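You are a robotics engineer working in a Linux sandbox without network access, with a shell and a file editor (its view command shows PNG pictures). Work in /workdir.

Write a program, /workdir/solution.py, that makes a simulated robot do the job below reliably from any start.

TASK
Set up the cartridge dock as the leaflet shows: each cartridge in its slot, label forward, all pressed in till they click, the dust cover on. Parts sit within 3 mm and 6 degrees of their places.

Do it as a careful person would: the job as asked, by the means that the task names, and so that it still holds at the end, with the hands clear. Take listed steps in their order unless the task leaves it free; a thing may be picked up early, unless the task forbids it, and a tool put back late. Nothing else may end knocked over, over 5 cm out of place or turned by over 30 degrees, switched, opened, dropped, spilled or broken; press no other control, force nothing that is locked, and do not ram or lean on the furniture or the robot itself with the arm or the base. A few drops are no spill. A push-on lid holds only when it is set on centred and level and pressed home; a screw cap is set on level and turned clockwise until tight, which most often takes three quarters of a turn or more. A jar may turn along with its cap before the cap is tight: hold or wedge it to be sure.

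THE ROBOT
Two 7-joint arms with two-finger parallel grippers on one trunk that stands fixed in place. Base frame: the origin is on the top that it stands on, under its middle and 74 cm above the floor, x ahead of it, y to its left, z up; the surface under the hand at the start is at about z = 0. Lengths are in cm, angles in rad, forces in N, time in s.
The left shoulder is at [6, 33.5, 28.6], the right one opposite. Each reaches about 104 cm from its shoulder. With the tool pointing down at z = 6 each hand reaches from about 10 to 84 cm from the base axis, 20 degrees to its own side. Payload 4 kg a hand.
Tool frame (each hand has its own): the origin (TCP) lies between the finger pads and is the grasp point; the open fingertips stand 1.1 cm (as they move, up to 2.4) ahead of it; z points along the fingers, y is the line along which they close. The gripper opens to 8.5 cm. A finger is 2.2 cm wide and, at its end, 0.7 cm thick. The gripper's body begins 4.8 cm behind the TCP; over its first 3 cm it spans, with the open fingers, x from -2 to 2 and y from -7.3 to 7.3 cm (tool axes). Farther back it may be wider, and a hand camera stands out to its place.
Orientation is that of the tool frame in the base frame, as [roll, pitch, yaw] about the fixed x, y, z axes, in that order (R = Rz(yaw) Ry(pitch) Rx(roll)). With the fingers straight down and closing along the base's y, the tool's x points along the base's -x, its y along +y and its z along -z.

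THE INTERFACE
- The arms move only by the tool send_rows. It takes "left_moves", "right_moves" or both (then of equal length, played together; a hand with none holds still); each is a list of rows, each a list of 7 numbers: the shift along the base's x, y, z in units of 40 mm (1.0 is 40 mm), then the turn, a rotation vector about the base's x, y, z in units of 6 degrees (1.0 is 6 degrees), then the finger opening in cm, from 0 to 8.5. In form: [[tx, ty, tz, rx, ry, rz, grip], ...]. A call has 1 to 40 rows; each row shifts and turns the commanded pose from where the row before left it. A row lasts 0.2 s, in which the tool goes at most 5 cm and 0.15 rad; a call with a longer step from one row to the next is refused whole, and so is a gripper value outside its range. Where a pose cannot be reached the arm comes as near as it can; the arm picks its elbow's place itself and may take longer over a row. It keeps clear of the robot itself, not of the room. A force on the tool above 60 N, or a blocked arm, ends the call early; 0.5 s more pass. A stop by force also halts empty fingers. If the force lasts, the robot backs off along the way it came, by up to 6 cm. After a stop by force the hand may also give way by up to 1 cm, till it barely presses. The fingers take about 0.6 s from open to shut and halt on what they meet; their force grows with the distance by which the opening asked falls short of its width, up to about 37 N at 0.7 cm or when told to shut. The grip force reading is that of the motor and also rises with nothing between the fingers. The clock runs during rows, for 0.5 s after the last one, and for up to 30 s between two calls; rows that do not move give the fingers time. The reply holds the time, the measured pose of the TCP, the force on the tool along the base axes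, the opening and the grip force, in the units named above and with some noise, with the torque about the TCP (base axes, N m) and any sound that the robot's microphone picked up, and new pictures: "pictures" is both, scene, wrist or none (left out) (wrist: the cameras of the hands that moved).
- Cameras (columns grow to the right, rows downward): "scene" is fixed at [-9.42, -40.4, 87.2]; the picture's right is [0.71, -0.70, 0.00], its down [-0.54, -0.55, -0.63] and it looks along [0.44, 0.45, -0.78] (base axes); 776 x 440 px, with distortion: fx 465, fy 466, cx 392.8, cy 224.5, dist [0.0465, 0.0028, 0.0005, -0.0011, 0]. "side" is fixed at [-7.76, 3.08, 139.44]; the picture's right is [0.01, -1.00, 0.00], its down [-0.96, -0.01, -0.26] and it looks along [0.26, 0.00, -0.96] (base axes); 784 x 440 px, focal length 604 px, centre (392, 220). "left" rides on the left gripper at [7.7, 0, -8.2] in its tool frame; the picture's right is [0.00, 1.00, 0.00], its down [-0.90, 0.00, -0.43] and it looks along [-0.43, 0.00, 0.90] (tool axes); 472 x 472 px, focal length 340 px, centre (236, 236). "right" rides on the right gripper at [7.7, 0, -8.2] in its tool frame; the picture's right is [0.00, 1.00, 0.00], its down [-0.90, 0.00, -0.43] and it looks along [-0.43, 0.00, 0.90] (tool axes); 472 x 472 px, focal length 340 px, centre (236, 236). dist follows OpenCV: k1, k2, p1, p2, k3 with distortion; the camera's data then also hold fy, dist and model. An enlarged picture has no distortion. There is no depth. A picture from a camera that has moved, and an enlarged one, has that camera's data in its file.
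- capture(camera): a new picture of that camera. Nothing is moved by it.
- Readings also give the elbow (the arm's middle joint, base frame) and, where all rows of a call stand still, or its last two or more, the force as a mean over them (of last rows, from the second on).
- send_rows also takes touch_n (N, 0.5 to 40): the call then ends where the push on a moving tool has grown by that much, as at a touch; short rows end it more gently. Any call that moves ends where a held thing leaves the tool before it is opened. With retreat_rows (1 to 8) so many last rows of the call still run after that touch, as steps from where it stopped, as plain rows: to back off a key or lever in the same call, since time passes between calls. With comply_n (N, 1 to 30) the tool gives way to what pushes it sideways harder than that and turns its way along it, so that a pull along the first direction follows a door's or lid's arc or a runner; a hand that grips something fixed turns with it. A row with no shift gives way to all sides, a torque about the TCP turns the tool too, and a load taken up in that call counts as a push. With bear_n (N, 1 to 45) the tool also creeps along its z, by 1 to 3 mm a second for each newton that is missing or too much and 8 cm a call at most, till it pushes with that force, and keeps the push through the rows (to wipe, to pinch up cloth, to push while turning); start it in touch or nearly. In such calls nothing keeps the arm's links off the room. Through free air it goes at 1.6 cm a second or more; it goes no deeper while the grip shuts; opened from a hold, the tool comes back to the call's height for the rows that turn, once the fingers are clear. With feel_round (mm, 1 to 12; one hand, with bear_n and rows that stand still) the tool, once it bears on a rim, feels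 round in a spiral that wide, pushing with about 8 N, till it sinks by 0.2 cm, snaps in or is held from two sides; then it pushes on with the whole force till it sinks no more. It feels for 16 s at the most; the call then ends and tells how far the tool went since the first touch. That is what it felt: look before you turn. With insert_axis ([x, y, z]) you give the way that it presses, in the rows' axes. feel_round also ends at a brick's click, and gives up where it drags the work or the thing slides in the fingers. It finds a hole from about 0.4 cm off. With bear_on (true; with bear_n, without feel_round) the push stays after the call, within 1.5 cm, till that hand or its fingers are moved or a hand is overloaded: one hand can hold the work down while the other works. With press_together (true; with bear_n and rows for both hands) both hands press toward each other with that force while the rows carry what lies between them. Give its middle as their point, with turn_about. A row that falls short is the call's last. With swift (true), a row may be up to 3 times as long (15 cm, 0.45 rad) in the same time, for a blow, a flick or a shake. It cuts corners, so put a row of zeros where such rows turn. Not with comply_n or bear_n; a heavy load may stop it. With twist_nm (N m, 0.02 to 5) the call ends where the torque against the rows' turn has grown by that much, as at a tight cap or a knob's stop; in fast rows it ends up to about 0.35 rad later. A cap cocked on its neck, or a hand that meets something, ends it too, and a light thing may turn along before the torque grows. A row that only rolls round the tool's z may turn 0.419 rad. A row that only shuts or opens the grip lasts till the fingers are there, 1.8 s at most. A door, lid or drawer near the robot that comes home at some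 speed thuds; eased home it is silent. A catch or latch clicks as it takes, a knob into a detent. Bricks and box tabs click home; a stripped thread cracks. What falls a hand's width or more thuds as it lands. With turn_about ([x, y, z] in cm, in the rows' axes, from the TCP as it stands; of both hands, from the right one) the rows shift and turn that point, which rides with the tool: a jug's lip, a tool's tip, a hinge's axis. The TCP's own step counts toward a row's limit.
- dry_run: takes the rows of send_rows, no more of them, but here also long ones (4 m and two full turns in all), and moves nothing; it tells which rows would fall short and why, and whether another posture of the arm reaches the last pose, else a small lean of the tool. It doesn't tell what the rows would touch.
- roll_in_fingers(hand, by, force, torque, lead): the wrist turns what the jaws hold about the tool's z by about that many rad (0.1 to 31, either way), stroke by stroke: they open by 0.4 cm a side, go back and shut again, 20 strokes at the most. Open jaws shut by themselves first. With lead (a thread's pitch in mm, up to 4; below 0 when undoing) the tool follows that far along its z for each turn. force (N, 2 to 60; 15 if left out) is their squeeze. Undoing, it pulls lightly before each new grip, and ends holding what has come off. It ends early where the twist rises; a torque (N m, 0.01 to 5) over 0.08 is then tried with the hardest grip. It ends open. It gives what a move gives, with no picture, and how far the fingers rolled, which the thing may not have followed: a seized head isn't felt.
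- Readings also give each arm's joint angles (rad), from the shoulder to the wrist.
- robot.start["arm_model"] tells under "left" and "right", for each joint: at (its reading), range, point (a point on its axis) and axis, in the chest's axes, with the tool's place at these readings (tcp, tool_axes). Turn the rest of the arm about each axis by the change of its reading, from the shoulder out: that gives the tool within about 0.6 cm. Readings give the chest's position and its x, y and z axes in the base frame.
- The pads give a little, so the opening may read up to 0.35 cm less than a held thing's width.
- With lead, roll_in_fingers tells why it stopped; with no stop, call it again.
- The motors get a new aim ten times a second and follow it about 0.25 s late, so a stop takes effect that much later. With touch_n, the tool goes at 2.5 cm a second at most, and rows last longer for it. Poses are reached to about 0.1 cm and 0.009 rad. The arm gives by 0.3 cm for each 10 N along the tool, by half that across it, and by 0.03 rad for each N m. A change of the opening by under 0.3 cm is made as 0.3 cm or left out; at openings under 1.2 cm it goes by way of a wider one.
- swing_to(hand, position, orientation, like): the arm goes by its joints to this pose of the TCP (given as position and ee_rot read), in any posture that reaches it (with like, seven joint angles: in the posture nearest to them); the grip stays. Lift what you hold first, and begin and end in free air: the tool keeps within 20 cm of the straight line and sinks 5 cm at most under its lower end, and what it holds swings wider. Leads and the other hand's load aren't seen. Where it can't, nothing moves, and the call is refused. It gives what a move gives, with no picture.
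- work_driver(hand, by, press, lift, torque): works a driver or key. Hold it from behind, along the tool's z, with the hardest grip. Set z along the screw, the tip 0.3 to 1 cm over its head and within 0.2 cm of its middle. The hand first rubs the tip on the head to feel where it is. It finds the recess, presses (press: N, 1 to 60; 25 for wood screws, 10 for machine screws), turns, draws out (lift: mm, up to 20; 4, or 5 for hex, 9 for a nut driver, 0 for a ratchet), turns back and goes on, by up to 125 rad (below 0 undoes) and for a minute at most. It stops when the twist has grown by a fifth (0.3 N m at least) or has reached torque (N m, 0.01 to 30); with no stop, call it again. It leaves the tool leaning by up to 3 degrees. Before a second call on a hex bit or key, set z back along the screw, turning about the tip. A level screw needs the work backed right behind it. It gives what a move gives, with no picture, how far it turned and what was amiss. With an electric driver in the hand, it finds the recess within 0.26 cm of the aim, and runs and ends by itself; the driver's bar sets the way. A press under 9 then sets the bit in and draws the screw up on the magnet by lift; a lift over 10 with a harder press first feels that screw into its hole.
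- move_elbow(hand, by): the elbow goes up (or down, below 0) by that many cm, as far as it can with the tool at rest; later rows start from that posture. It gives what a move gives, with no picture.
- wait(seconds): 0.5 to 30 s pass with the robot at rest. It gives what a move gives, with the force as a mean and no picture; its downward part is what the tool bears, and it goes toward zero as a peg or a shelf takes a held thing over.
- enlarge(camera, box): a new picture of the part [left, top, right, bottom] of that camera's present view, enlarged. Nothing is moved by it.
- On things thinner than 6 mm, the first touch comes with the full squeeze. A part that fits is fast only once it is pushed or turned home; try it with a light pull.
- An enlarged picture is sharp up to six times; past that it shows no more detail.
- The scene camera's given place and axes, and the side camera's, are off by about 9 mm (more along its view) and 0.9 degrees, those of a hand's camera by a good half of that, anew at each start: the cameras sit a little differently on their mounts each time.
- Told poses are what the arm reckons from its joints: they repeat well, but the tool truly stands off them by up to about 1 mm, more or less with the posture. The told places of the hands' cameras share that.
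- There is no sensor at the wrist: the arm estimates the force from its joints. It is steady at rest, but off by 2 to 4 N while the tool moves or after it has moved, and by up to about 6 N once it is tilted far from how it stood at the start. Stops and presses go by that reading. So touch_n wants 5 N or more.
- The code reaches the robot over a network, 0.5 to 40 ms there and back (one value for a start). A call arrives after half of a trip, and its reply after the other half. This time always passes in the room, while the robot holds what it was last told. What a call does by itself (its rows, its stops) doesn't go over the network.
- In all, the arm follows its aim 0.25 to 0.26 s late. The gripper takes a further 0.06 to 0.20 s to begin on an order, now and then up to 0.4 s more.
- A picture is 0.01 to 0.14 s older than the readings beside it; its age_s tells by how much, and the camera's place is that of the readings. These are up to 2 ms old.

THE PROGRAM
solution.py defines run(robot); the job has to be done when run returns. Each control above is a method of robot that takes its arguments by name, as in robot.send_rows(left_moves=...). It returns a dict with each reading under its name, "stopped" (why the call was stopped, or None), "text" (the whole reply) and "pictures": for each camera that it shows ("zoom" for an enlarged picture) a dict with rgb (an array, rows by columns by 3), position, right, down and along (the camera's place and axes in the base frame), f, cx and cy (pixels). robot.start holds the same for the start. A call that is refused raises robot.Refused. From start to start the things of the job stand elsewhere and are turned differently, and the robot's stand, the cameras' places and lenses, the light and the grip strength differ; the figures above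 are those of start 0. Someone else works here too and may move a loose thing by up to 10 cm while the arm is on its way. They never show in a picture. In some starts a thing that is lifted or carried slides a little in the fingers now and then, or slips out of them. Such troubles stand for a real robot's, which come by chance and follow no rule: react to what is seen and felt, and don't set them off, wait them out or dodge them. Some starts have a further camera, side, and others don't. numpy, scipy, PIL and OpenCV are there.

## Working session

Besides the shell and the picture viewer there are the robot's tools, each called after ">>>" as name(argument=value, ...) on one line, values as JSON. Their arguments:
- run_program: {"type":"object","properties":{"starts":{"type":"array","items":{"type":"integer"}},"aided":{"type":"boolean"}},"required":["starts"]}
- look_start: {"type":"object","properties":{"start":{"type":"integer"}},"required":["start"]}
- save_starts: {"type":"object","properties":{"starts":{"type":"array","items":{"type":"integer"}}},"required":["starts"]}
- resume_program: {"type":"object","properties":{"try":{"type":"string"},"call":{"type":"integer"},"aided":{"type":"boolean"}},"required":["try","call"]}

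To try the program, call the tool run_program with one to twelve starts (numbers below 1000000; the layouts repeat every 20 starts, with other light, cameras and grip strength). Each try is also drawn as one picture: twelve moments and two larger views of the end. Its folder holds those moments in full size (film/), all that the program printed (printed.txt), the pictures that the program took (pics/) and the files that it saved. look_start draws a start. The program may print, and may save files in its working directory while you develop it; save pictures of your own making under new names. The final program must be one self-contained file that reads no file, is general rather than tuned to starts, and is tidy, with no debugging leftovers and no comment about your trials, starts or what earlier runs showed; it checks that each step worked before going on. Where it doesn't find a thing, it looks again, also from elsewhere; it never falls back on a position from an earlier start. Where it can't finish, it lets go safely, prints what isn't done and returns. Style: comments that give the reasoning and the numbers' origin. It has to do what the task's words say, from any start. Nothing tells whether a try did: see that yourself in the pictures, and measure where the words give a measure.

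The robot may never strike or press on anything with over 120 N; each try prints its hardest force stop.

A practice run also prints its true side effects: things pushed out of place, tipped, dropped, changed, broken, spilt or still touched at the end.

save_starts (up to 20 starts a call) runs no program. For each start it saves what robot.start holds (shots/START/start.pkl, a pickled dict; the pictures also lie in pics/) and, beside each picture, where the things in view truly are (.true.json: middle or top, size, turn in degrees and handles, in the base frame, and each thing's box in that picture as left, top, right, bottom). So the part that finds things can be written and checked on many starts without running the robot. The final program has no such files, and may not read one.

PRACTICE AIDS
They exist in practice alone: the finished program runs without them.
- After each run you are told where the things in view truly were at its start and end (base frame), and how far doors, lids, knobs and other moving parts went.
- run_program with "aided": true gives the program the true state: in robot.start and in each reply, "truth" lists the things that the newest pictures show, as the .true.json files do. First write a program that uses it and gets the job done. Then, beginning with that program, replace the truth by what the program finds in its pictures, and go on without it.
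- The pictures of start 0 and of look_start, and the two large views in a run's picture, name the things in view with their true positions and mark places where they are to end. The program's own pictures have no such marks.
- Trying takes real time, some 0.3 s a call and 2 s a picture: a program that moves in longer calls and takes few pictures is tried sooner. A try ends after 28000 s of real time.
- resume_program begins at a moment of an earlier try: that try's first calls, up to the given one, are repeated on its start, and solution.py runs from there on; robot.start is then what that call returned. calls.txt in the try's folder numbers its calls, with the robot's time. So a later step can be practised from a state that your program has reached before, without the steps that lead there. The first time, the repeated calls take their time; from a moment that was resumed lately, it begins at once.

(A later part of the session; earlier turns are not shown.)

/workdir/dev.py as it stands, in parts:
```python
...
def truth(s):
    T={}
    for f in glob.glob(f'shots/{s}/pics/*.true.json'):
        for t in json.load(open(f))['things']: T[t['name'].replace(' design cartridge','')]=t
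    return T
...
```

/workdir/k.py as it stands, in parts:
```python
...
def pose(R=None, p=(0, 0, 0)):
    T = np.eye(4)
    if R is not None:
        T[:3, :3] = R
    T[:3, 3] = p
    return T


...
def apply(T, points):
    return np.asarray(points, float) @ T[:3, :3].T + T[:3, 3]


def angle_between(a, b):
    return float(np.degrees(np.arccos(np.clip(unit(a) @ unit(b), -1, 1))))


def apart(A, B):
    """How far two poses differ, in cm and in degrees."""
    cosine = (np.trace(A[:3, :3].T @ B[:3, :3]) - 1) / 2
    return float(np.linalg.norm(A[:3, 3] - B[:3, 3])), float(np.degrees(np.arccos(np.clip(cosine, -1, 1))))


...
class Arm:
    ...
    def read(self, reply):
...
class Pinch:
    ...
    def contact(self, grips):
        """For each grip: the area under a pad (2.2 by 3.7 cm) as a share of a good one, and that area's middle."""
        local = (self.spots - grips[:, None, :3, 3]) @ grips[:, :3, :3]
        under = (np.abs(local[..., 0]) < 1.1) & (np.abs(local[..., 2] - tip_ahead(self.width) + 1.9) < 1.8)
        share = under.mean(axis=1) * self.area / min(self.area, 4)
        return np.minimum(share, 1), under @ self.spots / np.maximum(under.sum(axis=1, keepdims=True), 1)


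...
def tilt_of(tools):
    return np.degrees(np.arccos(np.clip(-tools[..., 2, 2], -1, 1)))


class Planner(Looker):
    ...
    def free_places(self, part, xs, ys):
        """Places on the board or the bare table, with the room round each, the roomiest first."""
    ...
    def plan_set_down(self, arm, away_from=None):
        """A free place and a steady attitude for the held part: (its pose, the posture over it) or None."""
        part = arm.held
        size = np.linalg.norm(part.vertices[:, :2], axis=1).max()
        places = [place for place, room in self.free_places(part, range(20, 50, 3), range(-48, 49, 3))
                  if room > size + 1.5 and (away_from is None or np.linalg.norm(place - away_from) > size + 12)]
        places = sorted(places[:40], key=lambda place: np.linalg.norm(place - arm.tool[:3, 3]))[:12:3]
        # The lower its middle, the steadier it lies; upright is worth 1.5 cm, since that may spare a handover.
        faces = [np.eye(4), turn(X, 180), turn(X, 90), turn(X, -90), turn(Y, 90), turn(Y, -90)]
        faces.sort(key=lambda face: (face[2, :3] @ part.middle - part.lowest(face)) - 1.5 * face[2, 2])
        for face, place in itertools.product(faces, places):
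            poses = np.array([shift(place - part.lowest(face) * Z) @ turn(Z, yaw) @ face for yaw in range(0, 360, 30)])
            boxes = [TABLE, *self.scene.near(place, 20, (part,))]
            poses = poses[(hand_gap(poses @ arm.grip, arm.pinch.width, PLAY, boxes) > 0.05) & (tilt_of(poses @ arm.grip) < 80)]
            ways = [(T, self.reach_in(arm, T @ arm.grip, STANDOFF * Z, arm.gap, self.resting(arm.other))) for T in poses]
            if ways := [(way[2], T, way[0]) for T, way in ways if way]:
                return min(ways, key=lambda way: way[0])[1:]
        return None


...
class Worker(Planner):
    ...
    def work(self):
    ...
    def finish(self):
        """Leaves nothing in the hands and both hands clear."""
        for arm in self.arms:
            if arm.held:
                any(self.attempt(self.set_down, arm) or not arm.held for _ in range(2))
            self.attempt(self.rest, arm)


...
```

```bash
cd /workdir && cat c5.py | head -30; ls runs | tail -3; ls runs/$(ls runs | tail -1); python -c "
import dev;t=dev.truth(0);print(t['red']);print(t.keys())"; cat coll.py | head -40
```

```text
from dev import *
import k as S,time,sys
from c2 import setup
KEY={'knob':'selector knob'}
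def key(p): return KEY.get(p.name,p.name.replace(' cartridge',''))
def errs(p,T,P=None):
    t=T[key(p)]; P=p.pose if P is None else P
    if P is None: return None
    c=S.apply(P,(p.vertices.min(0)+p.vertices.max(0))/2); tilt=S.angle_between(P[:3,2],S.Z)
    yaw=(np.degrees(np.arctan2(P[1,1],P[0,1]))-t['yaw']+90)%180-90
    return np.r_[c-t['centre'],tilt-t['tilt'],0 if p.name=='knob' else yaw]
def rep(ps,T,tol=.25):
    out=[];E=[]
    for p in ps:
        e=errs(p,T)
        if e is None: out.append(p.name[:3]+' LOST')
        elif np.abs(e[:3]).max()>tol or np.abs(e[3:]).max()>tol*20: out.append(f'{p.name[:3]} {e.round(1).tolist()}')
        else: E.append(e)
    return out,np.abs(E).max(0).round(2),'dz',np.median(np.array(E)[:,2]).round(2)
if __name__=='__main__':
  for s in [int(a) for a in sys.argv[1:]] or [42,49,*range(30,40)]:
    V,arms,T,sc,cv=setup(s); t1=time.time()
    for p in sc.parts[:7]: sc.search(p,cv)
    sc.find_holders(cv)
    for p in sc.parts[:6:-1]: sc.search(p,cv)
    t2=time.time(); a=rep(sc.parts,T,.4)
    for p in sc.parts:
        p.pose=None; sc.search(p,[v for n,v in V.items() if n.startswith('insp_'+key(p))])
    print(s,len(sc.holders),'survey',*a,'\n      insp',*rep(sc.parts,T),round(t2-t1,1),round(time.time()-t2,1),flush=True)
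011_start39
011_start42
011_start49
calls.txt
data.pkl
film
film.png
pics
printed.txt
solution.py
{'name': 'red design cartridge', 'centre': [25.2, -20.5, 1.7], 'size': [4.2, 1.6, 5.6], 'yaw': 2.0, 'tilt': 90, 'foot_top_z': [0.9, 2.5]}
dict_keys(['dust cover', 'purple', 'yellow', 'green', 'red', 'blue', 'orange', 'link stick', 'selector knob', 'dock leaflet', 'cartridge dock', 'blue project board'])

import pickle,time
GAZE = shift([7.7, 0, -8.2]) @ turn(Y, -11.5) @ turn(Z, 90)
def run(robot):
    boxes=[TABLE,block((8,50),(-45,52),(0,7.8)),(shift([57,8,13.3])@turn(Y,27),(1,80,30))]
    m=Mover(robot,lambda:boxes); L,R=m.arms
    truth={}; views=[]
    def snap(a,name,box=None):
        if box is None: m.call('wait',seconds=.5)
        o=robot.capture(camera=a.name) if box is None else robot.enlarge(camera=a.name,box=box)
        p=dict(o['pictures'][a.name if box is None else 'zoom'])
        tr=o.get('truth',[]); tr=tr['things'] if isinstance(tr,dict) else tr
        for t in tr: truth[t['name'].replace(' design cartridge','')]=t
        p['rgb']=cv2.imencode('.png',p['rgb'])[1]
        p.update(name=name,hand=a.name,q={k.name:k.q for k in m.arms},T={k.name:k.tool for k in m.arms},gap={k.name:k.gap for k in m.arms})
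        views.append(p)
    def save(): pickle.dump(dict(views=views,truth=truth,start={k:v for k,v in robot.start.items() if k!='pictures'}),open('data.pkl','wb'))
    def point(a,target,along,dist,rights):
        along=unit(along); c=[]
        for r in rights:
            T=frame(np.cross(along,r),along,np.array(target)-dist*along)@np.linalg.inv(GAZE)
            if (p:=m.posture(a,T)): c.append((p[1],p[0],r))
        return min(c,key=lambda x:x[0],default=None)
    def look(a,target,along,dist,rights,name):
        c=point(a,target,along,dist,rights)
        if not c: print('no view',name); return
        m.swing(a,c[1]); snap(a,name); return c[2]
    for a in (L,R):
        m.rest(a.other); s=a.side
        for i,(y,ax) in enumerate(((35,.2),(23,-.2),(11,.2),(0,-.2))):
            r=look(a,(30,3+s*y,0),(ax,0,-1),38,(X,-X),f'survey_{a.name}{i}')
        d=np.array(truth['cartridge dock']['centre'])+[0,1,1.1]
        r=look(a,d,(0,0,-1),20,(X,-X),f'cal_{a.name}0')
        look(a,d,(.5,0,-1),20,(Y,-Y),f'cal_{a.name}1')
        look(a,d,(0,0,-1),20,(-r,),f'cal_{a.name}2')
    t=truth['dock leaflet']; boxes[2]=(shift([57,t['centre'][1],13.3])@turn(Y,27),(1,42,30))
    ring=np.pad(circle(8),((0,0),(0,1)))
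    names='purple yellow green red blue orange'.split()+['link stick','selector knob','dust cover']
    zoom=abs(truth['green']['centre'][0]-50.1)<.15 and truth['blue']['centre'][2]>3
    for n in sorted(names,key=lambda n:truth[n]['centre'][1]):
```

```bash
cd /workdir && df -h . | tail -1; du -sh runs; ls runs/011_start49/pics | head -8; head -12 runs/011_start49/calls.txt | cut -c1-200; cat runs/011_start49/pics/$(ls runs/011_start49/pics | grep -v true | grep json | sed -n 6p)
```

```text
/dev/vda        252G  2.3G   79G   3% /
713M	runs
000_left.json
000_left.png
000_right.json
000_right.png
000_scene.json
000_scene.png
000_side.json
000_side.png
1 2.8 s swing_to
2 4.9 s swing_to
3 7.7 s swing_to
4 8.8 s wait
5 8.8 s capture
6 12.0 s swing_to
7 13.0 s wait
8 13.1 s capture
9 15.2 s swing_to
10 16.3 s wait
11 16.3 s capture
12 18.7 s swing_to
{"position": [37.34, 26.03, 37.24], "right": [-0.9808, -0.003, 0.1949], "down": [0.0442, 0.9704, 0.2376], "along": [-0.1898, 0.2417, -0.9516], "f": 340.2, "cx": 236.0, "cy": 236.0, "age_s": 0.036}
```

```bash
cd /workdir && cat > dbg.py <<'E'


# ---- development only
import pickle, time, traceback
class Tape:
    def __init__(s, robot):
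        s.r, s.Refused, s.start, s.tape = robot, robot.Refused, robot.start, []
    def __getattr__(s, name):
        def f(**k):
            try: o = getattr(s.r, name)(**k)
            except s.Refused as e:
                s.tape.append((name, k, str(e))); raise
            c = dict(o); c['pictures'] = {n: dict(p, rgb=cv2.imencode('.png', p['rgb'])[1]) for n, p in (o.get('pictures') or {}).items()}
            s.tape.append((name, k, c)); return o
        return f
def tkey(p): return {'knob': 'selector knob', 'dock': 'cartridge dock'}.get(p.name, p.name.replace(' cartridge', ' design cartridge') if p.name.endswith(' cartridge') else p.name)
class Dbg(Worker):
    out = None
    def __init__(s, robot):
        s.truth, s.n, s.t, s.depth_, s.f, s.cpu = {}, 0, 0, 0, s.out or open('log.txt', 'w'), time.process_time(); s.maxf = 0
        super().__init__(robot)
    def log(s, *a): print(f'{s.n:4d} {s.t:6.1f} c{time.process_time()-s.cpu:4.0f}', '  ' * s.depth_, *a, file=s.f, flush=True)
    def err(s, p):
        t = s.truth.get(tkey(p))
        if p.pose is None: return 'none'
        if not t or t['n'] < s.n - 1: return f'at {apply(p.pose, getattr(p, "middle", np.zeros(3))).round(1).tolist()}'
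        if p.name == 'dock': return f"err {np.round(p.pose[:2, 3] - t['centre'][:2], 2).tolist()} yaw {np.degrees(np.arctan2(p.pose[1,0], p.pose[0,0])):.1f}/{t['yaw']}"
        yaw = (np.degrees(np.arctan2(p.pose[1, 1], p.pose[0, 1])) - t['yaw'] + 90) % 180 - 90
        return f"true {t['centre']} t{t.get('tilt',0)} err {np.round(apply(p.pose, p.middle) - t['centre'], 2).tolist()} t{angle_between(p.pose[:3, 2], Z) - t.get('tilt',0):.1f} y{0 if p.name == 'knob' else yaw:.1f}"
    def call(s, c, **k):
        try: o = super().call(c, **k)
        except Refusal as e:
            s.n += 1; s.log('REFUSED', str(e)[:260]); raise
        s.n += 1; s.t = o.get('time_s', s.t)
        tr = o.get('truth') or []
        for t in tr['things'] if isinstance(tr, dict) else tr: s.truth[t['name']] = dict(t, n=s.n)
        heard = [l for l in o['text'].splitlines() if l.startswith('heard')]
        if o.get('stopped') or heard: s.log('!!', c, o.get('stopped'), heard, [(a.force.round(0).tolist(), a.gap) for a in s.arms])
        if 'feel_round' in k: s.log('FEEL', [l for l in o['text'].splitlines() if not l.startswith(('left_', 'right_', 'chest', 'time', 'truth'))][:4])
        if c == 'swing_to':
            a = s.left if k['hand'] == 'left' else s.right
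            if np.abs(a.q - k['like']).max() > 0.15: s.log('posture differs', (a.q - k['like']).round(2))
        return o
def _wrap(name):
    def f(s, *a, **k):
        d = [x.name for x in a if hasattr(x, 'name')]
        part = next((x for x in a if isinstance(x, Part)), None) or next((x.held for x in a if isinstance(x, Arm)), None)
        if name == 'take': d.append(f'w{a[2].width:.1f} play{a[3]} tilt{tilt_of(a[1].pose @ a[4]):.0f} area{a[2].contact(a[4][None])[0][0]:.2f}')
        quiet = name in ('confirm', 'check_grip', 'let_go')
        g0 = a[0].grip if name == 'check_grip' else None
        if not quiet: s.log(name, *d)
        s.depth_ += 1
        try: r = getattr(Worker, name)(s, *a, **k)
        except Setback as e:
            s.log('SETBACK in', name, str(e)[:200], s.err(part) if part else ''); raise
        finally: s.depth_ -= 1
        if name in ('locate', 'confirm'): s.log(name, '->', s.err(part))
        if name == 'take': s.log('   gap', a[0].gap, 'force', a[0].force.round(1))
        if name == 'check_grip': s.log(name, '-> slid', np.round(apart(np.linalg.inv(g0), np.linalg.inv(a[0].grip)), 2), 'same' if g0 is a[0].grip else '', s.err(part), '| dock', s.err(s.scene.dock))
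        if name == 'let_go' and part: s.log(name, 'off dock', np.min([apart(part.pose, s.scene.dock.pose @ g) for g in part.goals], axis=0).round(2))
        if name == 'get_bearings': s.log('dock', s.err(s.scene.dock), [a.offset.round(2).tolist() for a in s.arms], len(s.scene.holders), 'unfound', [p.name for p in s.scene.parts if p.pose is None], 'leaflet', s.scene.leaflet.pose is not None)
        return r
    setattr(Dbg, name, f)
for _n in 'get_bearings locate take hand_over set_down insert press check_dock confirm check_grip let_go refind_dock recover survey finish'.split(): _wrap(_n)
_run, _Worker = run, Worker
def run(robot):
    tape = Tape(robot); w = Dbg(tape)
    try:
        try: w.work()
        finally: w.finish()
        print('undone', [p.name for p in w.scene.parts if p.seat is None], 'time', round(w.t), 'cpu', round(time.process_time() - w.cpu))
    except Exception:
        print(traceback.format_exc()[-1200:])
    finally:
        pickle.dump((dict(robot.start, pictures={}), tape.tape), open('tape.pkl', 'wb'))
E
cat > mk.sh <<'E'
cat src/*.py > k.py; cat src/*.py dbg.py > solution.py; cp solution.py kd.py; python -c "import kd"
E
sh mk.sh
```

```text
(no output)
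```

>>> run_program(starts=[20,21], aided=true)

```text
start 20: the program ran to its end; ended at 136 s after 79 calls; force stops 0; side effects: cd purple is still touched; picture: runs/012_start20/film.png
truly, at the start (base frame, cm): dust cover middle [39.8, 39.5, 4.3], turned -153.0 degrees; purple design cartridge middle [23.7, 35.4, 1.7], turned 174.0 degrees; yellow design cartridge middle [34.9, -14.0, 1.7], turned -32.0 degrees; green design cartridge middle [28.4, 23.4, 1.7], turned 159.0 degrees; red design cartridge middle [25.2, -20.5, 1.7], turned 2.0 degrees; blue design cartridge middle [12.3, 18.7, 0.8], turned 128.0 degrees; orange design cartridge middle [17.3, -1.6, 1.7], turned 158.0 degrees; link stick middle [22.0, 8.0, 3.2], turned -90.0 degrees; selector knob middle [20.1, -30.5, 0.9], turned -14.0 degrees; dock leaflet middle [60.1, 8.3, 13.3], turned -90.0 degrees; cartridge dock middle [36.0, 8.0, 3.2], turned -90.0 degrees; blue project board middle [32.5, 8.0, 1.0], turned -90.0 degrees
truly, at the end (base frame, cm): dust cover middle [39.8, 39.5, 4.3], turned -153.0 degrees; purple design cartridge middle [31.4, -35.8, 8.6], turned 60.0 degrees; yellow design cartridge middle [34.9, -14.0, 1.7], turned -32.0 degrees; green design cartridge middle [28.4, 23.4, 1.7], turned 159.0 degrees; red design cartridge middle [25.2, -20.5, 1.7], turned 2.0 degrees; blue design cartridge middle [12.3, 18.7, 0.8], turned 128.0 degrees; orange design cartridge middle [17.3, -1.6, 1.7], turned 158.0 degrees; link stick middle [22.0, 8.0, 3.2], turned -90.0 degrees; selector knob middle [20.1, -30.5, 0.9], turned -14.0 degrees; cartridge dock middle [36.0, 8.0, 3.2], turned -90.0 degrees
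~~~~^^
  File "solution.py", line 1852, in f
    try: r = getattr(Worker, name)(s, *a, **k)
             ~~~~~~~~~~~~~~~~~~~~~^^^^^^^^^^^^
  File "solution.py", line 1788, in finish
    any(self.attempt(self.set_down, arm) or not arm.held for _ in range(2))
    ~~~^^^^^^^^^^^^^^^^^^^^^^^^^^^^^^^^^^^^^^^^^^^^^^^^^^^^^^^^^^^^^^^^^^^^
  File "solution.py", line 1788, in <genexpr>
    any(self.attempt(self.set_down, arm) or not arm.held for _ in range(2))
        ~~~~~~~~~~~~^^^^^^^^^^^^^^^^^^^^
  File "solution.py", line 1763, in attempt
    action(*arguments)
    ~~~~~~^^^^^^^^^^^^
  File "solution.py", line 1852, in f
    try: r = getattr(Worker, name)(s, *a, **k)
             ~~~~~~~~~~~~~~~~~~~~~^^^^^^^^^^^^
  File "solution.py", line 1674, in set_down
    self.check_grip(arm, self.snap(arm))
    ~~~~~~~~~~~~~~~^^^^^^^^^^^^^^^^^^^^^
  File "solution.py", line 1852, in f
    try: r = getattr(Worker, name)(s, *a, **k)
             ~~~~~~~~~~~~~~~~~~~~~^^^^^^^^^^^^
  File "solution.py", line 1368, in check_grip
    part.pose = poses[ratings[1] > 1.25 * ratings[0]]
                ~~~~~^^^^^^^^^^^^^^^^^^^^^^^^^^^^^^^^
TypeError: list indices must be integers or slices, not numpy.bool

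start 21: the program ran to its end; ended at 173 s after 101 calls; force stops 0; side effects: cd purple is still touched; picture: runs/012_start21/film.png
truly, at the start (base frame, cm): dust cover middle [44.0, 34.6, 4.3], turned -80.0 degrees; purple design cartridge middle [18.0, -6.5, 1.7], turned -177.0 degrees; yellow design cartridge middle [28.2, -23.4, 1.7], turned 93.0 degrees; green design cartridge middle [27.2, 25.0, 3.7], turned -167.0 degrees; red design cartridge middle [13.8, 15.5, 1.1], turned 93.0 degrees; blue design cartridge middle [24.1, -0.2, 1.7], turned -58.0 degrees; orange design cartridge middle [13.7, -21.1, 1.2], turned 121.0 degrees; link stick middle [22.0, 3.0, 3.2], turned -90.0 degrees; selector knob middle [17.9, -33.9, 0.9], turned -131.0 degrees; cartridge dock middle [36.0, 3.0, 3.2], turned -90.0 degrees; blue project board middle [32.5, 3.0, 1.0], turned -90.0 degrees; dock leaflet middle [60.2, 1.0, 13.3], turned -90.0 degrees
truly, at the end (base frame, cm): dust cover middle [44.0, 34.6, 4.3], turned -80.0 degrees; purple design cartridge middle [34.4, 35.1, 50.4], turned -112.0 degrees; yellow design cartridge middle [28.2, -23.4, 1.7], turned 93.0 degrees; green design cartridge middle [27.2, 25.0, 3.7], turned -167.0 degrees; red design cartridge middle [13.8, 15.5, 1.1], turned 93.0 degrees; blue design cartridge middle [24.1, -0.2, 1.7], turned -58.0 degrees; orange design cartridge middle [13.7, -21.1, 1.2], turned 121.0 degrees; link stick middle [22.0, 3.0, 3.2], turned -90.0 degrees; selector knob middle [17.9, -33.9, 0.9], turned -131.0 degrees
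Setback: there is no place to set the purple cartridge down.
Setback: there is no place to set the purple cartridge down.
Traceback (most recent call last):
  File "solution.py", line 1868, in run
    try: w.work()
         ~~~~~~^^
  File "solution.py", line 1779, in work
    elif not self.attempt(self.step, part):
             ~~~~~~~~~~~~^^^^^^^^^^^^^^^^^
  File "solution.py", line 1763, in attempt
    action(*arguments)
    ~~~~~~^^^^^^^^^^^^
  File "solution.py", line 1740, in step
    return self.fetch(part)
           ~~~~~~~~~~^^^^^^
  File "solution.py", line 1647, in fetch
    return self.pick(part, plan)
           ~~~~~~~~~^^^^^^^^^^^^
  File "solution.py", line 1634, in pick
    self.check_grip(arm, self.snap(arm))
    ~~~~~~~~~~~~~~~^^^^^^^^^^^^^^^^^^^^^
  File "solution.py", line 1852, in f
    try: r = getattr(Worker, name)(s, *a, **k)
             ~~~~~~~~~~~~~~~~~~~~~^^^^^^^^^^^^
  File "solution.py", line 1368, in check_grip
    part.pose = poses[ratings[1] > 1.25 * ratings[0]]
                ~~~~~^^^^^^^^^^^^^^^^^^^^^^^^^^^^^^^^
TypeError: list indices must be integers or slices, not numpy.bool
```

```bash
cd /workdir && cat runs/012_start20/log.txt; cat runs/012_start21/log.txt
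```

```text
   0    0.0 c   0  get_bearings
   0    0.0 c   0    survey
  49   76.2 c  13  dock err [-0.08, 0.04] yaw 0.1/-90.0 [[-0.05, -0.11, 0.0], [0.05, 0.1, 0.0]] 7 unfound [] leaflet True
  49   76.2 c  13  locate purple cartridge
  58   99.8 c  15  locate -> true [23.7, 35.4, 1.7] t90 err [-0.14, 0.03, 0.07] t-0.1 y-0.1
  59  106.2 c  15  take right purple cartridge w4.2 play1.2 tilt1 area0.79
  65  116.1 c  15    confirm -> true [23.7, 35.4, 1.7] t90 err [-0.14, 0.02, 0.07] t0.4 y-0.2
  68  119.5 c  15    confirm -> true [23.7, 35.4, 1.7] t90 err [-0.14, 0.03, 0.07] t1.4 y-0.3
  71  123.6 c  15     gap 4.2 force [ 1.2  0.7 -0.1]
  75  127.6 c  15  finish
  75  127.6 c  15    set_down right
   0    0.0 c   0  get_bearings
   0    0.0 c   0    survey
  49   77.2 c  12  dock err [-0.04, -0.03] yaw 0.1/-90.0 [[0.05, -0.03, 0.0], [-0.05, 0.03, 0.0]] 7 unfound ['red cartridge'] leaflet True
  49   77.2 c  12  locate purple cartridge
  61  107.7 c  15  locate -> true [18.0, -6.5, 1.7] t90 err [0.0, -0.03, -0.01] t-0.5 y0.0
  61  107.7 c  15  locate red cartridge
  83  143.7 c  18  locate -> true [13.8, 15.5, 1.1] t76 err [-0.0, -0.06, 0.07] t-0.8 y-0.2
  83  143.7 c  18  take left purple cartridge w5.6 play1.2 tilt1 area0.71
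  87  151.2 c  18    confirm -> true [18.0, -6.5, 1.7] t90 err [-0.0, -0.03, -0.02] t-0.4 y0.1
  90  154.6 c  18    confirm -> true [18.0, -6.5, 1.7] t90 err [-0.01, -0.03, -0.03] t-0.4 y0.0
  93  159.1 c  18     gap 5.59 force [-0.6 -0.9  3.9]
  97  163.0 c  18  finish
  97  163.0 c  18    set_down left
  97  163.0 c  19      SETBACK in set_down there is no place to set the purple cartridge down true [18.0, -6.5, 9.7] t90 err [-0.06, -0.07, 0.03] t-0.3 y0.2
  97  163.0 c  19    recover
  98  164.7 c  19    set_down left
  98  164.7 c  19      SETBACK in set_down there is no place to set the purple cartridge down true [18.0, -6.5, 9.7] t90 err [-0.06, -0.07, 0.03] t-0.3 y0.2
  98  164.7 c  19    recover
```

```bash
cd /workdir && cat > ed.py <<'E'
def sub(f,a,b,c=1):
    f='src/'+[x for x in __import__('os').listdir('src') if x.startswith(str(f))][0]
    s=open(f).read(); assert a in s,(f,a); assert c==0 or s.count(a)==1,('ambiguous',a); open(f,'w').write(s.replace(a,b))
def between(f,a,b,new):
    f='src/'+[x for x in __import__('os').listdir('src') if x.startswith(str(f))][0]
    s=open(f).read(); i=s.index(a); j=s.index(b,i+1) if b else len(s); open(f,'w').write(s[:i]+new+s[j:])
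E
python - <<'E'
from ed import *
sub(70,'poses[ratings[1] > 1.25 * ratings[0]]','poses[1] if ratings[1] > 1.25 * ratings[0] else poses[0]')
sub(80,'''        places = [place for place, room in self.free_places(part, range(20, 50, 3), range(-48, 49, 3))
                  if room > size + 1.5 and (away_from is None or np.linalg.norm(place - away_from) > size + 12)]
        places = sorted(places[:40], key=lambda place: np.linalg.norm(place - arm.tool[:3, 3]))[:12:3]
''','''        # A centimetre of room for the next grip is worth 10 cm of way from the middle of this arm's ground.
        options = sorted(self.free_places(part, range(16, 50, 2), range(-48, 49, 2)),
                         key=lambda option: np.linalg.norm(option[0] - (34, 20 * arm.side, 0)) - 10 * min(option[1], size + 4))
        places = [] if away_from is None else [away_from]
        for place, room in options:
            if room > size + 1 and len(places) < 6 and all(np.linalg.norm(place - other) > 10 for other in places):
                places.append(place)
        places = places if away_from is None else places[1:]
''')
E
sh mk.sh; for s in 1 2 3 4 5 6 7 8 9; do echo $s; done | OMP_NUM_THREADS=1 xargs -P2 -n1 python t4.py 2>&1 | cut -c1-700
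```

```text
1 408 cpu 11  |pur l:w5.6 t2 a0.7 r:w4.2 t52 a0.8 ins t0 |yel l:w4.2 t1 a0.4 r:w1.6 t52 a1.0 ins t0 |gre r:w1.6 t0 a1.0 ins t0 |red r:w4.2 t14 a0.8 l:w1.6 t45 a1.0 ins t0 |blu l:w5.6 t1 a0.5 r:w1.6 t45 a0.8 ins t15 |ora l:w4.2 t2 a0.5 SETDOWN |ora r:w4.2 t0 a0.5 l:w1.6 t45 a1.0 ins t0 |lin l:w0.9 t0 a0.9 ins t0 |kno l:w2.8 t3 a0.6 ins t0 |dus l:w1.4 t2 a0.7 ins t0
2 388 cpu 13  |pur l:w4.2 t13 a0.5 r:w1.6 t58 a1.0 ins t0 |yel l:w4.2 t2 a0.8 r:w1.6 t52 a1.0 ins t0 |gre l:w4.2 t1 a0.7 r:w1.6 t47 a1.0 ins t0 |red r:w5.6 t1 a0.7 l:w4.2 t52 a0.8 ins t0 |blu r:w1.6 t1 a1.0 ins t0 |ora l:w4.2 t3 a0.5 r:w1.6 t52 a1.0 ins t0 |lin r:w0.9 t1 a0.9 ins t0 |kno l:w2.8 t8 a0.4 ins t30 |dus l:w1.4 t0 a0.7 ins t0
4 362 cpu 9  |pur r:w4.2 t4 a0.4 l:w1.6 t45 a1.0 ins t0 |yel l:w4.2 t2 a0.5 r:w1.6 t52 a1.0 ins t0 |gre r:w4.2 t6 a0.5 l:w1.6 t45 a1.0 ins t0 |red l:w4.2 t4 a0.6 r:w1.6 t45 a1.0 ins t0 |blu r:w1.6 t1 a1.0 ins t0 |ora r:w5.6 t2 a0.6 l:w1.6 t45 a0.8 ins t15 |lin l:w0.9 t0 a0.9 ins t0 |kno l:w2.8 t1 a0.6 ins t0 |dus l:w1.4 t1 a0.7 ins t0
3 400 cpu 11  |pur r:w4.2 t21 a0.3 SETDOWN |pur r:w4.2 t0 a0.5 l:w1.6 t52 a1.0 ins t0 |yel l:w4.2 t1 a0.5 r:w1.6 t45 a1.0 ins t0 |gre l:w4.2 t13 a0.5 r:w1.6 t58 a1.0 ins t0 |red r:w4.2 t3 a0.7 l:w1.6 t58 a1.0 ins t0 |blu r:w4.2 t4 a0.4 l:w1.6 t45 a1.0 ins t0 |ora r:w4.2 t0 a0.6 l:w1.6 t45 a1.0 ins t0 |lin l:w0.9 t1 a0.9 ins t0 |kno l:w2.8 t2 a0.6 ins t0 |dus l:w1.4 t5 a0.7 ins t0
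6 359 cpu 9  |pur r:w4.2 t8 a0.5 l:w1.6 t58 a1.0 ins t0 |yel l:w4.2 t2 a0.5 r:w1.6 t52 a1.0 ins t0 |gre r:w4.2 t17 a0.4 narrow l:w1.6 t58 a1.0 ins t0 |red r:w1.6 t1 a1.0 ins t0 |blu r:w4.2 t2 a0.5 l:w1.6 t52 a1.0 ins t0 |ora l:w4.2 t0 a0.8 r:w1.6 t52 a1.0 ins t0 |lin l:w0.9 t1 a0.9 ins t0 |kno l:w2.8 t0 a0.6 ins t0 |dus l:w1.4 t0 a0.7 ins t0
5 387 cpu 12  |pur r:w5.6 t2 a0.7 l:w4.2 t52 a0.8 ins t0 |yel l:w5.6 t2 a0.6 r:w1.6 t45 a0.8 ins t15 |gre r:w4.2 t14 a0.5 l:w1.6 t58 a1.0 ins t0 |red r:w4.2 t2 a0.5 l:w1.6 t52 a1.0 ins t0 |blu r:w5.6 t2 a0.5 l:w1.6 t45 a0.8 ins t15 |ora r:w4.2 t2 a0.5 l:w1.6 t52 a1.0 ins t0 |lin l:w0.9 t2 a0.9 ins t0 |kno l:w2.8 t6 a0.6 ins t0 |dus l:w1.4 t1 a0.7 ins t0
7 389 cpu 15  |pur l:w4.2 t27 a0.4 r:w1.6 t60 a1.0 ins t0 |yel r:w4.2 t2 a0.5 l:w1.6 t45 a1.0 ins t0 |gre r:w5.6 t1 a0.6 l:w1.6 t52 a0.8 ins t15 |red l:w4.2 t4 a0.5 r:w1.6 t52 a1.0 ins t0 |blu r:w4.2 t8 a0.5 l:w1.6 t47 a1.0 ins t0 |ora r:w1.6 t0 a1.0 ins t0 |lin l:w0.9 t1 a0.9 ins t0 |kno l:w2.8 t16 a0.6 ins t15 |dus l:w1.4 t0 a0.7 ins t0
8 338 cpu 16  |pur l:w1.6 t0 a1.0 ins t0 |yel l:w4.2 t1 a0.3 r:w1.6 t52 a1.0 ins t0 |gre r:w1.6 t0 a1.0 ins t0 |red r:w5.6 t2 a0.7 l:w4.2 t52 a0.8 ins t0 |blu r:w4.2 t3 a0.4 l:w1.6 t52 a1.0 ins t0 |ora l:w5.6 t29 a0.3 r:w1.6 t52 a0.9 ins t0 |lin r:w0.9 t1 a0.9 ins t0 |kno r:w2.8 t28 a0.5 ins t15 |dus l:w1.4 t1 a0.7 ins t0
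9 419 cpu 15  |pur l:w5.6 t11 a0.5 r:w4.2 t45 a0.8 ins t0 |yel l:w4.2 t1 a0.5 r:w1.6 t52 a1.0 ins t0 |gre l:w4.2 t19 a0.8 r:w1.6 t45 a1.0 ins t0 |red r:w4.2 t2 a0.8 l:w1.6 t52 a1.0 ins t0 |blu r:w4.2 t6 a0.7 l:w1.6 t58 a1.0 ins t0 |ora l:w4.2 t1 a0.5 r:w1.6 t52 a1.0 ins t0 |lin r:w0.9 t1 a0.9 ins t0 |kno l:w2.8 t2 a0.6 ins t30 |dus l:w1.4 t1 a0.7 ins t0
```

>>> run_program(starts=[20,21], aided=true)

```text
start 20: the program ran to its end; ended at 529 s after 350 calls; force stops 0; side effects: none; picture: runs/013_start20/film.png
truly, at the start (base frame, cm): dust cover middle [39.8, 39.5, 4.3], turned -153.0 degrees; purple design cartridge middle [23.7, 35.4, 1.7], turned 174.0 degrees; yellow design cartridge middle [34.9, -14.0, 1.7], turned -32.0 degrees; green design cartridge middle [28.4, 23.4, 1.7], turned 159.0 degrees; red design cartridge middle [25.2, -20.5, 1.7], turned 2.0 degrees; blue design cartridge middle [12.3, 18.7, 0.8], turned 128.0 degrees; orange design cartridge middle [17.3, -1.6, 1.7], turned 158.0 degrees; link stick middle [22.0, 8.0, 3.2], turned -90.0 degrees; selector knob middle [20.1, -30.5, 0.9], turned -14.0 degrees; dock leaflet middle [60.1, 8.3, 13.3], turned -90.0 degrees; cartridge dock middle [36.0, 8.0, 3.2], turned -90.0 degrees; blue project board middle [32.5, 8.0, 1.0], turned -90.0 degrees
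truly, at the end (base frame, cm): dust cover middle [39.8, 39.5, 4.3], turned -153.0 degrees; purple design cartridge middle [38.3, 15.8, 5.7], turned -89.0 degrees; yellow design cartridge middle [34.0, -20.0, 1.7], turned -120.0 degrees; green design cartridge middle [28.4, 23.4, 1.7], turned 159.0 degrees; red design cartridge middle [25.2, -20.5, 1.7], turned 2.0 degrees; blue design cartridge middle [12.3, 18.7, 0.8], turned 128.0 degrees; orange design cartridge middle [17.3, -1.6, 1.7], turned 158.0 degrees; link stick middle [22.0, 8.0, 3.2], turned -90.0 degrees; selector knob middle [20.1, -30.5, 0.9], turned -14.0 degrees
e yellow cartridge is not where it was.
Setback: the left hand fell 1.9 cm short (stopped in row 5 (left hand): the force on the tool changed by as much as was asked; the commanded pose now lies on the row's line, as far along as the tool got).
Setback: the yellow cartridge is not where it was.
Setback: the left hand fell 2.0 cm short (stopped in row 5 (left hand): the force on the tool changed by as much as was asked; the commanded pose now lies on the row's line, as far along as the tool got).
Setback: the left hand fell 2.0 cm short (stopped in row 5 (left hand): the force on the tool changed by as much as was asked; the commanded pose now lies on the row's line, as far along as the tool got).
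Setback: the left hand fell 2.0 cm short (stopped in row 4 (left hand): the force on the tool changed by as much as was asked; the commanded pose now lies on the row's line, as far along as the tool got).
Setback: the left hand fell 2.0 cm short (stopped in row 5 (left hand): the force on the tool changed by as much as was asked; the commanded pose now lies on the row's line, as far along as the tool got).
Setback: the left hand fell 2.0 cm short (stopped in row 4 (left hand): the force on the tool changed by as much as was asked; the commanded pose now lies on the row's line, as far along as the tool got).
Setback: the left hand fell 1.8 cm short (stopped in row 5 (left hand): the force on the tool changed by as much as was asked; the commanded pose now lies on the row's line, as far along as the tool got).
Setback: the left hand fell 2.0 cm short (stopped in row 4 (left hand): the force on the tool changed by as much as was asked; the commanded pose now lies on the row's line, as far along as the tool got).
Setback: the left hand fell 2.0 cm short (stopped in row 5 (left hand): the force on the tool changed by as much as was asked; the commanded pose now lies on the row's line, as far along as the tool got).
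Setback: the left hand fell 2.0 cm short (stopped in row 4 (left hand): the force on the tool changed by as much as was asked; the commanded pose now lies on the row's line, as far along as the tool got).
Setback: the left hand fell 2.0 cm short (stopped in row 4 (left hand): the force on the tool changed by as much as was asked; the commanded pose now lies on the row's line, as far along as the tool got).
undone ['yellow cartridge', 'green cartridge', 'red cartridge', 'blue cartridge', 'orange cartridge', 'link stick', 'knob', 'dust cover'] time 528 cpu 28

start 21: the program ran to its end; ended at 1143 s after 717 calls; force stops 0; side effects: none; picture: runs/013_start21/film.png
truly, at the start (base frame, cm): dust cover middle [44.0, 34.6, 4.3], turned -80.0 degrees; purple design cartridge middle [18.0, -6.5, 1.7], turned -177.0 degrees; yellow design cartridge middle [28.2, -23.4, 1.7], turned 93.0 degrees; green design cartridge middle [27.2, 25.0, 3.7], turned -167.0 degrees; red design cartridge middle [13.8, 15.5, 1.1], turned 93.0 degrees; blue design cartridge middle [24.1, -0.2, 1.7], turned -58.0 degrees; orange design cartridge middle [13.7, -21.1, 1.2], turned 121.0 degrees; link stick middle [22.0, 3.0, 3.2], turned -90.0 degrees; selector knob middle [17.9, -33.9, 0.9], turned -131.0 degrees; cartridge dock middle [36.0, 3.0, 3.2], turned -90.0 degrees; blue project board middle [32.5, 3.0, 1.0], turned -90.0 degrees; dock leaflet middle [60.2, 1.0, 13.3], turned -90.0 degrees
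truly, at the end (base frame, cm): dust cover middle [44.0, 34.6, 4.3], turned -80.0 degrees; purple design cartridge middle [38.2, 10.7, 6.2], turned -90.0 degrees; yellow design cartridge middle [38.4, 5.3, 5.7], turned -90.0 degrees; green design cartridge middle [38.3, -0.1, 5.7], turned -90.0 degrees; red design cartridge middle [33.7, 10.8, 5.7], turned -89.0 degrees; blue design cartridge middle [38.5, -22.6, 1.7], turned -150.0 degrees; orange design cartridge middle [13.6, -21.1, 1.2], turned 121.0 degrees; link stick middle [22.0, 3.0, 3.2], turned -90.0 degrees; selector knob middle [17.9, -33.9, 0.9], turned -131.0 degrees
Setback: the purple cartridge did not go home: -0.1 cm proud.
Setback: the yellow cartridge did not go home: 0.5 cm proud.
Setback: the yellow cartridge did not go home: 0.4 cm proud.
Setback: the yellow cartridge did not go home: 0.4 cm proud.
Setback: the blue cartridge is not where it was.
Setback: the blue cartridge is not where it was.
Setback: the blue cartridge is not where it was.
Setback: the blue cartridge is not where it was.
Setback: the blue cartridge is not where it was.
Setback: the blue cartridge is not where it was.
Setback: the blue cartridge is not where it was.
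Setback: the blue cartridge is not where it was.
Setback: the blue cartridge is not where it was.
Setback: the blue cartridge is not where it was.
Setback: the blue cartridge is not where it was.
Setback: the blue cartridge is not where it was.
Setback: the blue cartridge is not where it was.
undone ['blue cartridge', 'orange cartridge', 'link stick', 'knob', 'dust cover'] time 1143 cpu 60
```

```bash
cd /workdir; head -75 runs/013_start20/log.txt | cut -c1-330
```

```text
   0    0.0 c   0  get_bearings
   0    0.0 c   0    survey
  49   76.2 c  13  dock err [-0.08, 0.03] yaw 0.1/-90.0 [[-0.05, -0.1, 0.0], [0.05, 0.1, 0.0]] 7 unfound [] leaflet True
  49   76.2 c  13  locate purple cartridge
  58   99.9 c  15  locate -> true [23.7, 35.4, 1.7] t90 err [-0.13, 0.03, 0.11] t-0.2 y-0.0
  59  106.3 c  15  take right purple cartridge w4.2 play1.2 tilt1 area0.79
  64  115.2 c  15    confirm -> true [23.7, 35.4, 1.7] t90 err [-0.13, 0.03, 0.11] t0.2 y-0.0
  67  118.7 c  15    confirm -> true [23.7, 35.4, 1.7] t90 err [-0.12, 0.02, 0.1] t0.8 y-0.1
  70  122.7 c  15     gap 4.24 force [-0.6  1.1 -0.4]
  74  126.6 c  15  check_grip -> slid [0.39 2.07]  true [23.5, 35.3, 9.7] t90 err [0.05, 0.24, -0.25] t-1.3 y-0.0 | dock err [-0.08, 0.03] yaw 0.1/-90.0
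  74  126.6 c  16  hand_over right
  78  134.7 c  16    check_grip -> slid [0.06 0.97]  true [37.8, -20.8, 15.5] t52 err [0.0, 0.27, -0.01] t0.1 y-1.7 | dock err [-0.08, 0.03] yaw 0.1/-90.0
  78  134.7 c  16    take left purple cartridge w1.6 play1.2 tilt52 area1.00
  83  141.9 c  16      confirm -> true [37.8, -20.8, 15.5] t52 err [-0.04, 0.23, 0.02] t0.1 y-0.3
  86  145.3 c  16      confirm -> true [37.8, -20.8, 15.5] t52 err [-0.03, 0.18, 0.06] t0.3 y1.0
  89  149.3 c  16       gap 1.64 force [1.4 0.7 0.9]
  94  156.3 c  16    check_grip -> slid [0. 0.] same true [37.8, -20.8, 15.5] t52 err [0.01, 0.2, -0.02] t0.0 y-2.7 | dock err [-0.08, 0.03] yaw 0.1/-90.0
  94  156.3 c  16  insert left
  98  163.1 c  16    check_grip -> slid [0. 0.] same true [38.3, 15.9, 13.5] t0 err [-0.1, -0.08, 0.15] t0.3 y-3.1 | dock err [-0.08, 0.03] yaw 0.1/-90.0
 102  167.5 c  16    check_grip -> slid [0. 0.] same true [38.3, 15.9, 8.4] t0 err [-0.09, -0.04, 0.19] t0.2 y-3.1 | dock err [-0.08, 0.03] yaw 0.1/-90.0
 103  168.8 c  16    press left
 104  178.6 c  16      !! send_rows stopped in row 2 (left hand): it sank and bears again, or is held from two sides; the commanded pose is now the measured one ['heard: snap'] [([-0.0, 0.0, 2.0], 1.6), ([1.0, 1.0, -0.0], 5.4)]
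 104  178.6 c  16      FEEL ["left joints allow a turn about the tool's z of: [3.142, -5.236]", 'the left tool went since the first touch: [0.01, 0.0, -1.3]', 'heard: snap', 'stopped in row 2 (left hand): it sank and bears again, or is held from two sides; the commanded pose is now the measured one']
 106  181.6 c  16      let_go off dock [0.17 2.28]
 106  181.6 c  16  locate yellow cartridge
 117  198.7 c  17  locate -> true [34.9, -14.0, 1.7] t90 err [0.02, 0.12, 0.05] t0.4 y-0.2
 117  198.7 c  19  take right yellow cartridge w4.2 play1.2 tilt1 area0.32
 121  206.7 c  19    confirm -> true [34.9, -14.0, 1.7] t90 err [0.0, 0.11, 0.02] t0.1 y-0.3
 124  210.1 c  19      SETBACK in confirm the yellow cartridge is not where it was true [37.4, -8.9, 1.7] t90 err [-2.5, -4.99, 0.02] t0.1 y3.7
 124  210.1 c  19    SETBACK in take the yellow cartridge is not where it was true [37.4, -8.9, 1.7] t90 err [-2.5, -4.99, 0.02] t0.1 y3.7
 124  210.1 c  19  recover
 126  212.8 c  19  locate yellow cartridge
 136  224.3 c  21  locate -> true [37.4, -8.9, 1.7] t90 err [0.03, 0.12, -0.09] t-0.2 y-0.1
 136  224.3 c  21  take right yellow cartridge w4.2 play1.2 tilt1 area0.53
 140  231.8 c  21    confirm -> true [37.4, -8.9, 1.7] t90 err [0.01, 0.13, -0.12] t0.1 y-0.4
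 143  235.2 c  22    confirm -> true [37.4, -8.9, 1.7] t90 err [0.0, 0.14, -0.11] t0.3 y-0.4
 146  239.2 c  22     gap 4.2 force [-0.2  1.4  0.3]
 150  243.1 c  22  check_grip -> slid [0.04 0.53]  true [37.4, -8.9, 9.7] t90 err [-0.02, 0.17, -0.14] t0.5 y0.6 | dock err [-0.08, 0.03] yaw 0.1/-90.0
 150  243.1 c  22  hand_over right
 154  249.4 c  22    check_grip -> slid [0.87 1.02]  true [38.0, -16.6, 15.5] t45 err [-0.03, -0.02, -0.97] t1.3 y0.2 | dock err [-0.08, 0.03] yaw 0.1/-90.0
 154  249.4 c  22    take left yellow cartridge w1.6 play1.2 tilt46 area1.00
 158  255.7 c  22      confirm -> true [38.0, -16.6, 15.5] t45 err [-0.06, -0.01, -0.99] t1.4 y-0.4
 161  259.1 c  22      confirm -> true [38.0, -16.6, 15.5] t45 err [-0.01, -0.01, -0.97] t1.4 y-0.1
 163  261.4 c  22      !! send_rows stopped in row 5 (left hand): the force on the tool changed by as much as was asked; the commanded pose now lies on the row's line, as far along as the tool got [] [([3.0, 2.0, -0.0], 2.8), ([0.0, 0.0, 1.0], 4.2)]
 163  261.4 c  22      SETBACK in take the left hand fell 1.9 cm short (stopped in row 5 (left hand): the force on the tool changed by as much as was asked; the commanded pose now lies on the row's line, as far along as the tool got) true [38.1, -17.0, 15.2] t45 err [0.02, -0.0, -0.93] t1.9 y0.7
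 163  261.4 c  22    SETBACK in hand_over the left hand fell 1.9 cm short (stopped in row 5 (left hand): the force on the tool changed by as much as was asked; the commanded pose now lies on the row's line, as far along as the tool got) true [38.1, -17.0, 15.2] t45 err [0.02, -0.0, -0.93] t1.9 y0.7
 163  261.4 c  22  recover
 165  264.5 c  22  hand_over right
 170  271.8 c  22    check_grip -> slid [0.02 0.03]  true [38.0, -16.5, 16.3] t44 err [0.04, -0.0, -0.92] t1.7 y0.2 | dock err [-0.08, 0.03] yaw 0.1/-90.0
 170  271.8 c  22    take left yellow cartridge w1.6 play1.2 tilt46 area1.00
 174  278.1 c  23      confirm -> true [38.0, -16.5, 16.3] t44 err [0.03, -0.0, -0.91] t1.7 y-0.2
 177  281.5 c  23        SETBACK in confirm the yellow cartridge is not where it was true [38.0, -16.5, 16.3] t44 err [0.04, 0.01, -0.92] t1.7 y0.2
 177  281.5 c  23      SETBACK in take the yellow cartridge is not where it was true [38.0, -16.5, 16.3] t44 err [0.04, 0.01, -0.92] t1.7 y0.2
 177  281.5 c  23    SETBACK in hand_over the yellow cartridge is not where it was true [38.0, -16.5, 16.3] t44 err [0.04, 0.01, -0.92] t1.7 y0.2
 177  281.5 c  23  recover
 179  284.2 c  23  hand_over right
 184  292.9 c  23    check_grip -> slid [0.02 0.08]  true [38.0, -16.5, 16.3] t44 err [0.04, -0.0, -0.9] t1.6 y0.2 | dock err [-0.08, 0.03] yaw 0.1/-90.0
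 184  292.9 c  23    take left yellow cartridge w1.6 play1.2 tilt46 area1.00
 188  299.1 c  23      confirm -> true [38.0, -16.5, 16.3] t44 err [0.01, -0.0, -0.91] t1.7 y-0.1
 191  302.5 c  23      confirm -> true [38.0, -16.5, 16.3] t44 err [0.02, -0.0, -0.9] t1.6 y-0.1
 193  304.7 c  23      !! send_rows stopped in row 5 (left hand): the force on the tool changed by as much as was asked; the commanded pose now lies on the row's line, as far along as the tool got [] [([4.0, 1.0, 0.0], 2.8), ([-2.0, -0.0, 1.0], 4.2)]
 193  304.7 c  23      SETBACK in take the left hand fell 2.0 cm short (stopped in row 5 (left hand): the force on the tool changed by as much as was asked; the commanded pose now lies on the row's line, as far along as the tool got) true [38.0, -16.8, 16.1] t44 err [0.05, 0.0, -0.9] t2.2 y0.8
 193  304.7 c  23    SETBACK in hand_over the left hand fell 2.0 cm short (stopped in row 5 (left hand): the force on the tool changed by as much as was asked; the commanded pose now lies on the row's line, as far along as the tool got) true [38.0, -16.8, 16.1] t44 err [0.05, 0.0, -0.9] t2.2 y0.8
 193  304.7 c  23  recover
 195  307.6 c  23  hand_over right
 200  314.7 c  23    check_grip -> slid [0.03 0.01]  true [38.0, -16.6, 16.4] t44 err [-0.0, 0.02, -1.0] t1.9 y0.8 | dock err [-0.08, 0.03] yaw 0.1/-90.0
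 200  314.7 c  23    take left yellow cartridge w1.6 play1.2 tilt46 area1.00
 204  321.0 c  23      confirm -> true [38.0, -16.6, 16.4] t44 err [-0.07, 0.02, -1.02] t1.9 y0.3
 207  324.4 c  24      confirm -> true [38.0, -16.6, 16.4] t44 err [0.12, 0.02, -1.02] t1.9 y0.4
 209  326.7 c  24      !! send_rows stopped in row 5 (left hand): the force on the tool changed by as much as was asked; the commanded pose now lies on the row's line, as far along as the tool got [] [([2.0, 2.0, -1.0], 2.8), ([-1.0, -2.0, 2.0], 4.2)]
 209  326.7 c  24      SETBACK in take the left hand fell 2.0 cm short (stopped in row 5 (left hand): the force on the tool changed by as much as was asked; the commanded pose now lies on the row's line, as far along as the tool got) true [38.0, -16.9, 16.1] t45 err [0.02, -0.04, -0.96] t1.5 y0.7
 209  326.7 c  24    SETBACK in hand_over the left hand fell 2.0 cm short (stopped in row 5 (left hand): the force on the tool changed by as much as was asked; the commanded pose now lies on the row's line, as far along as the tool got) true [38.0, -16.9, 16.1] t45 err [0.02, -0.04, -0.96] t1.5 y0.7
 209  326.7 c  24  recover
 211  329.8 c  24  hand_over right
 216  336.9 c  24    check_grip -> slid [0.04 0.05]  true [38.0, -16.5, 16.4] t44 err [0.03, -0.02, -0.99] t1.7 y0.2 | dock err [-0.08, 0.03] yaw 0.1/-90.0
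```

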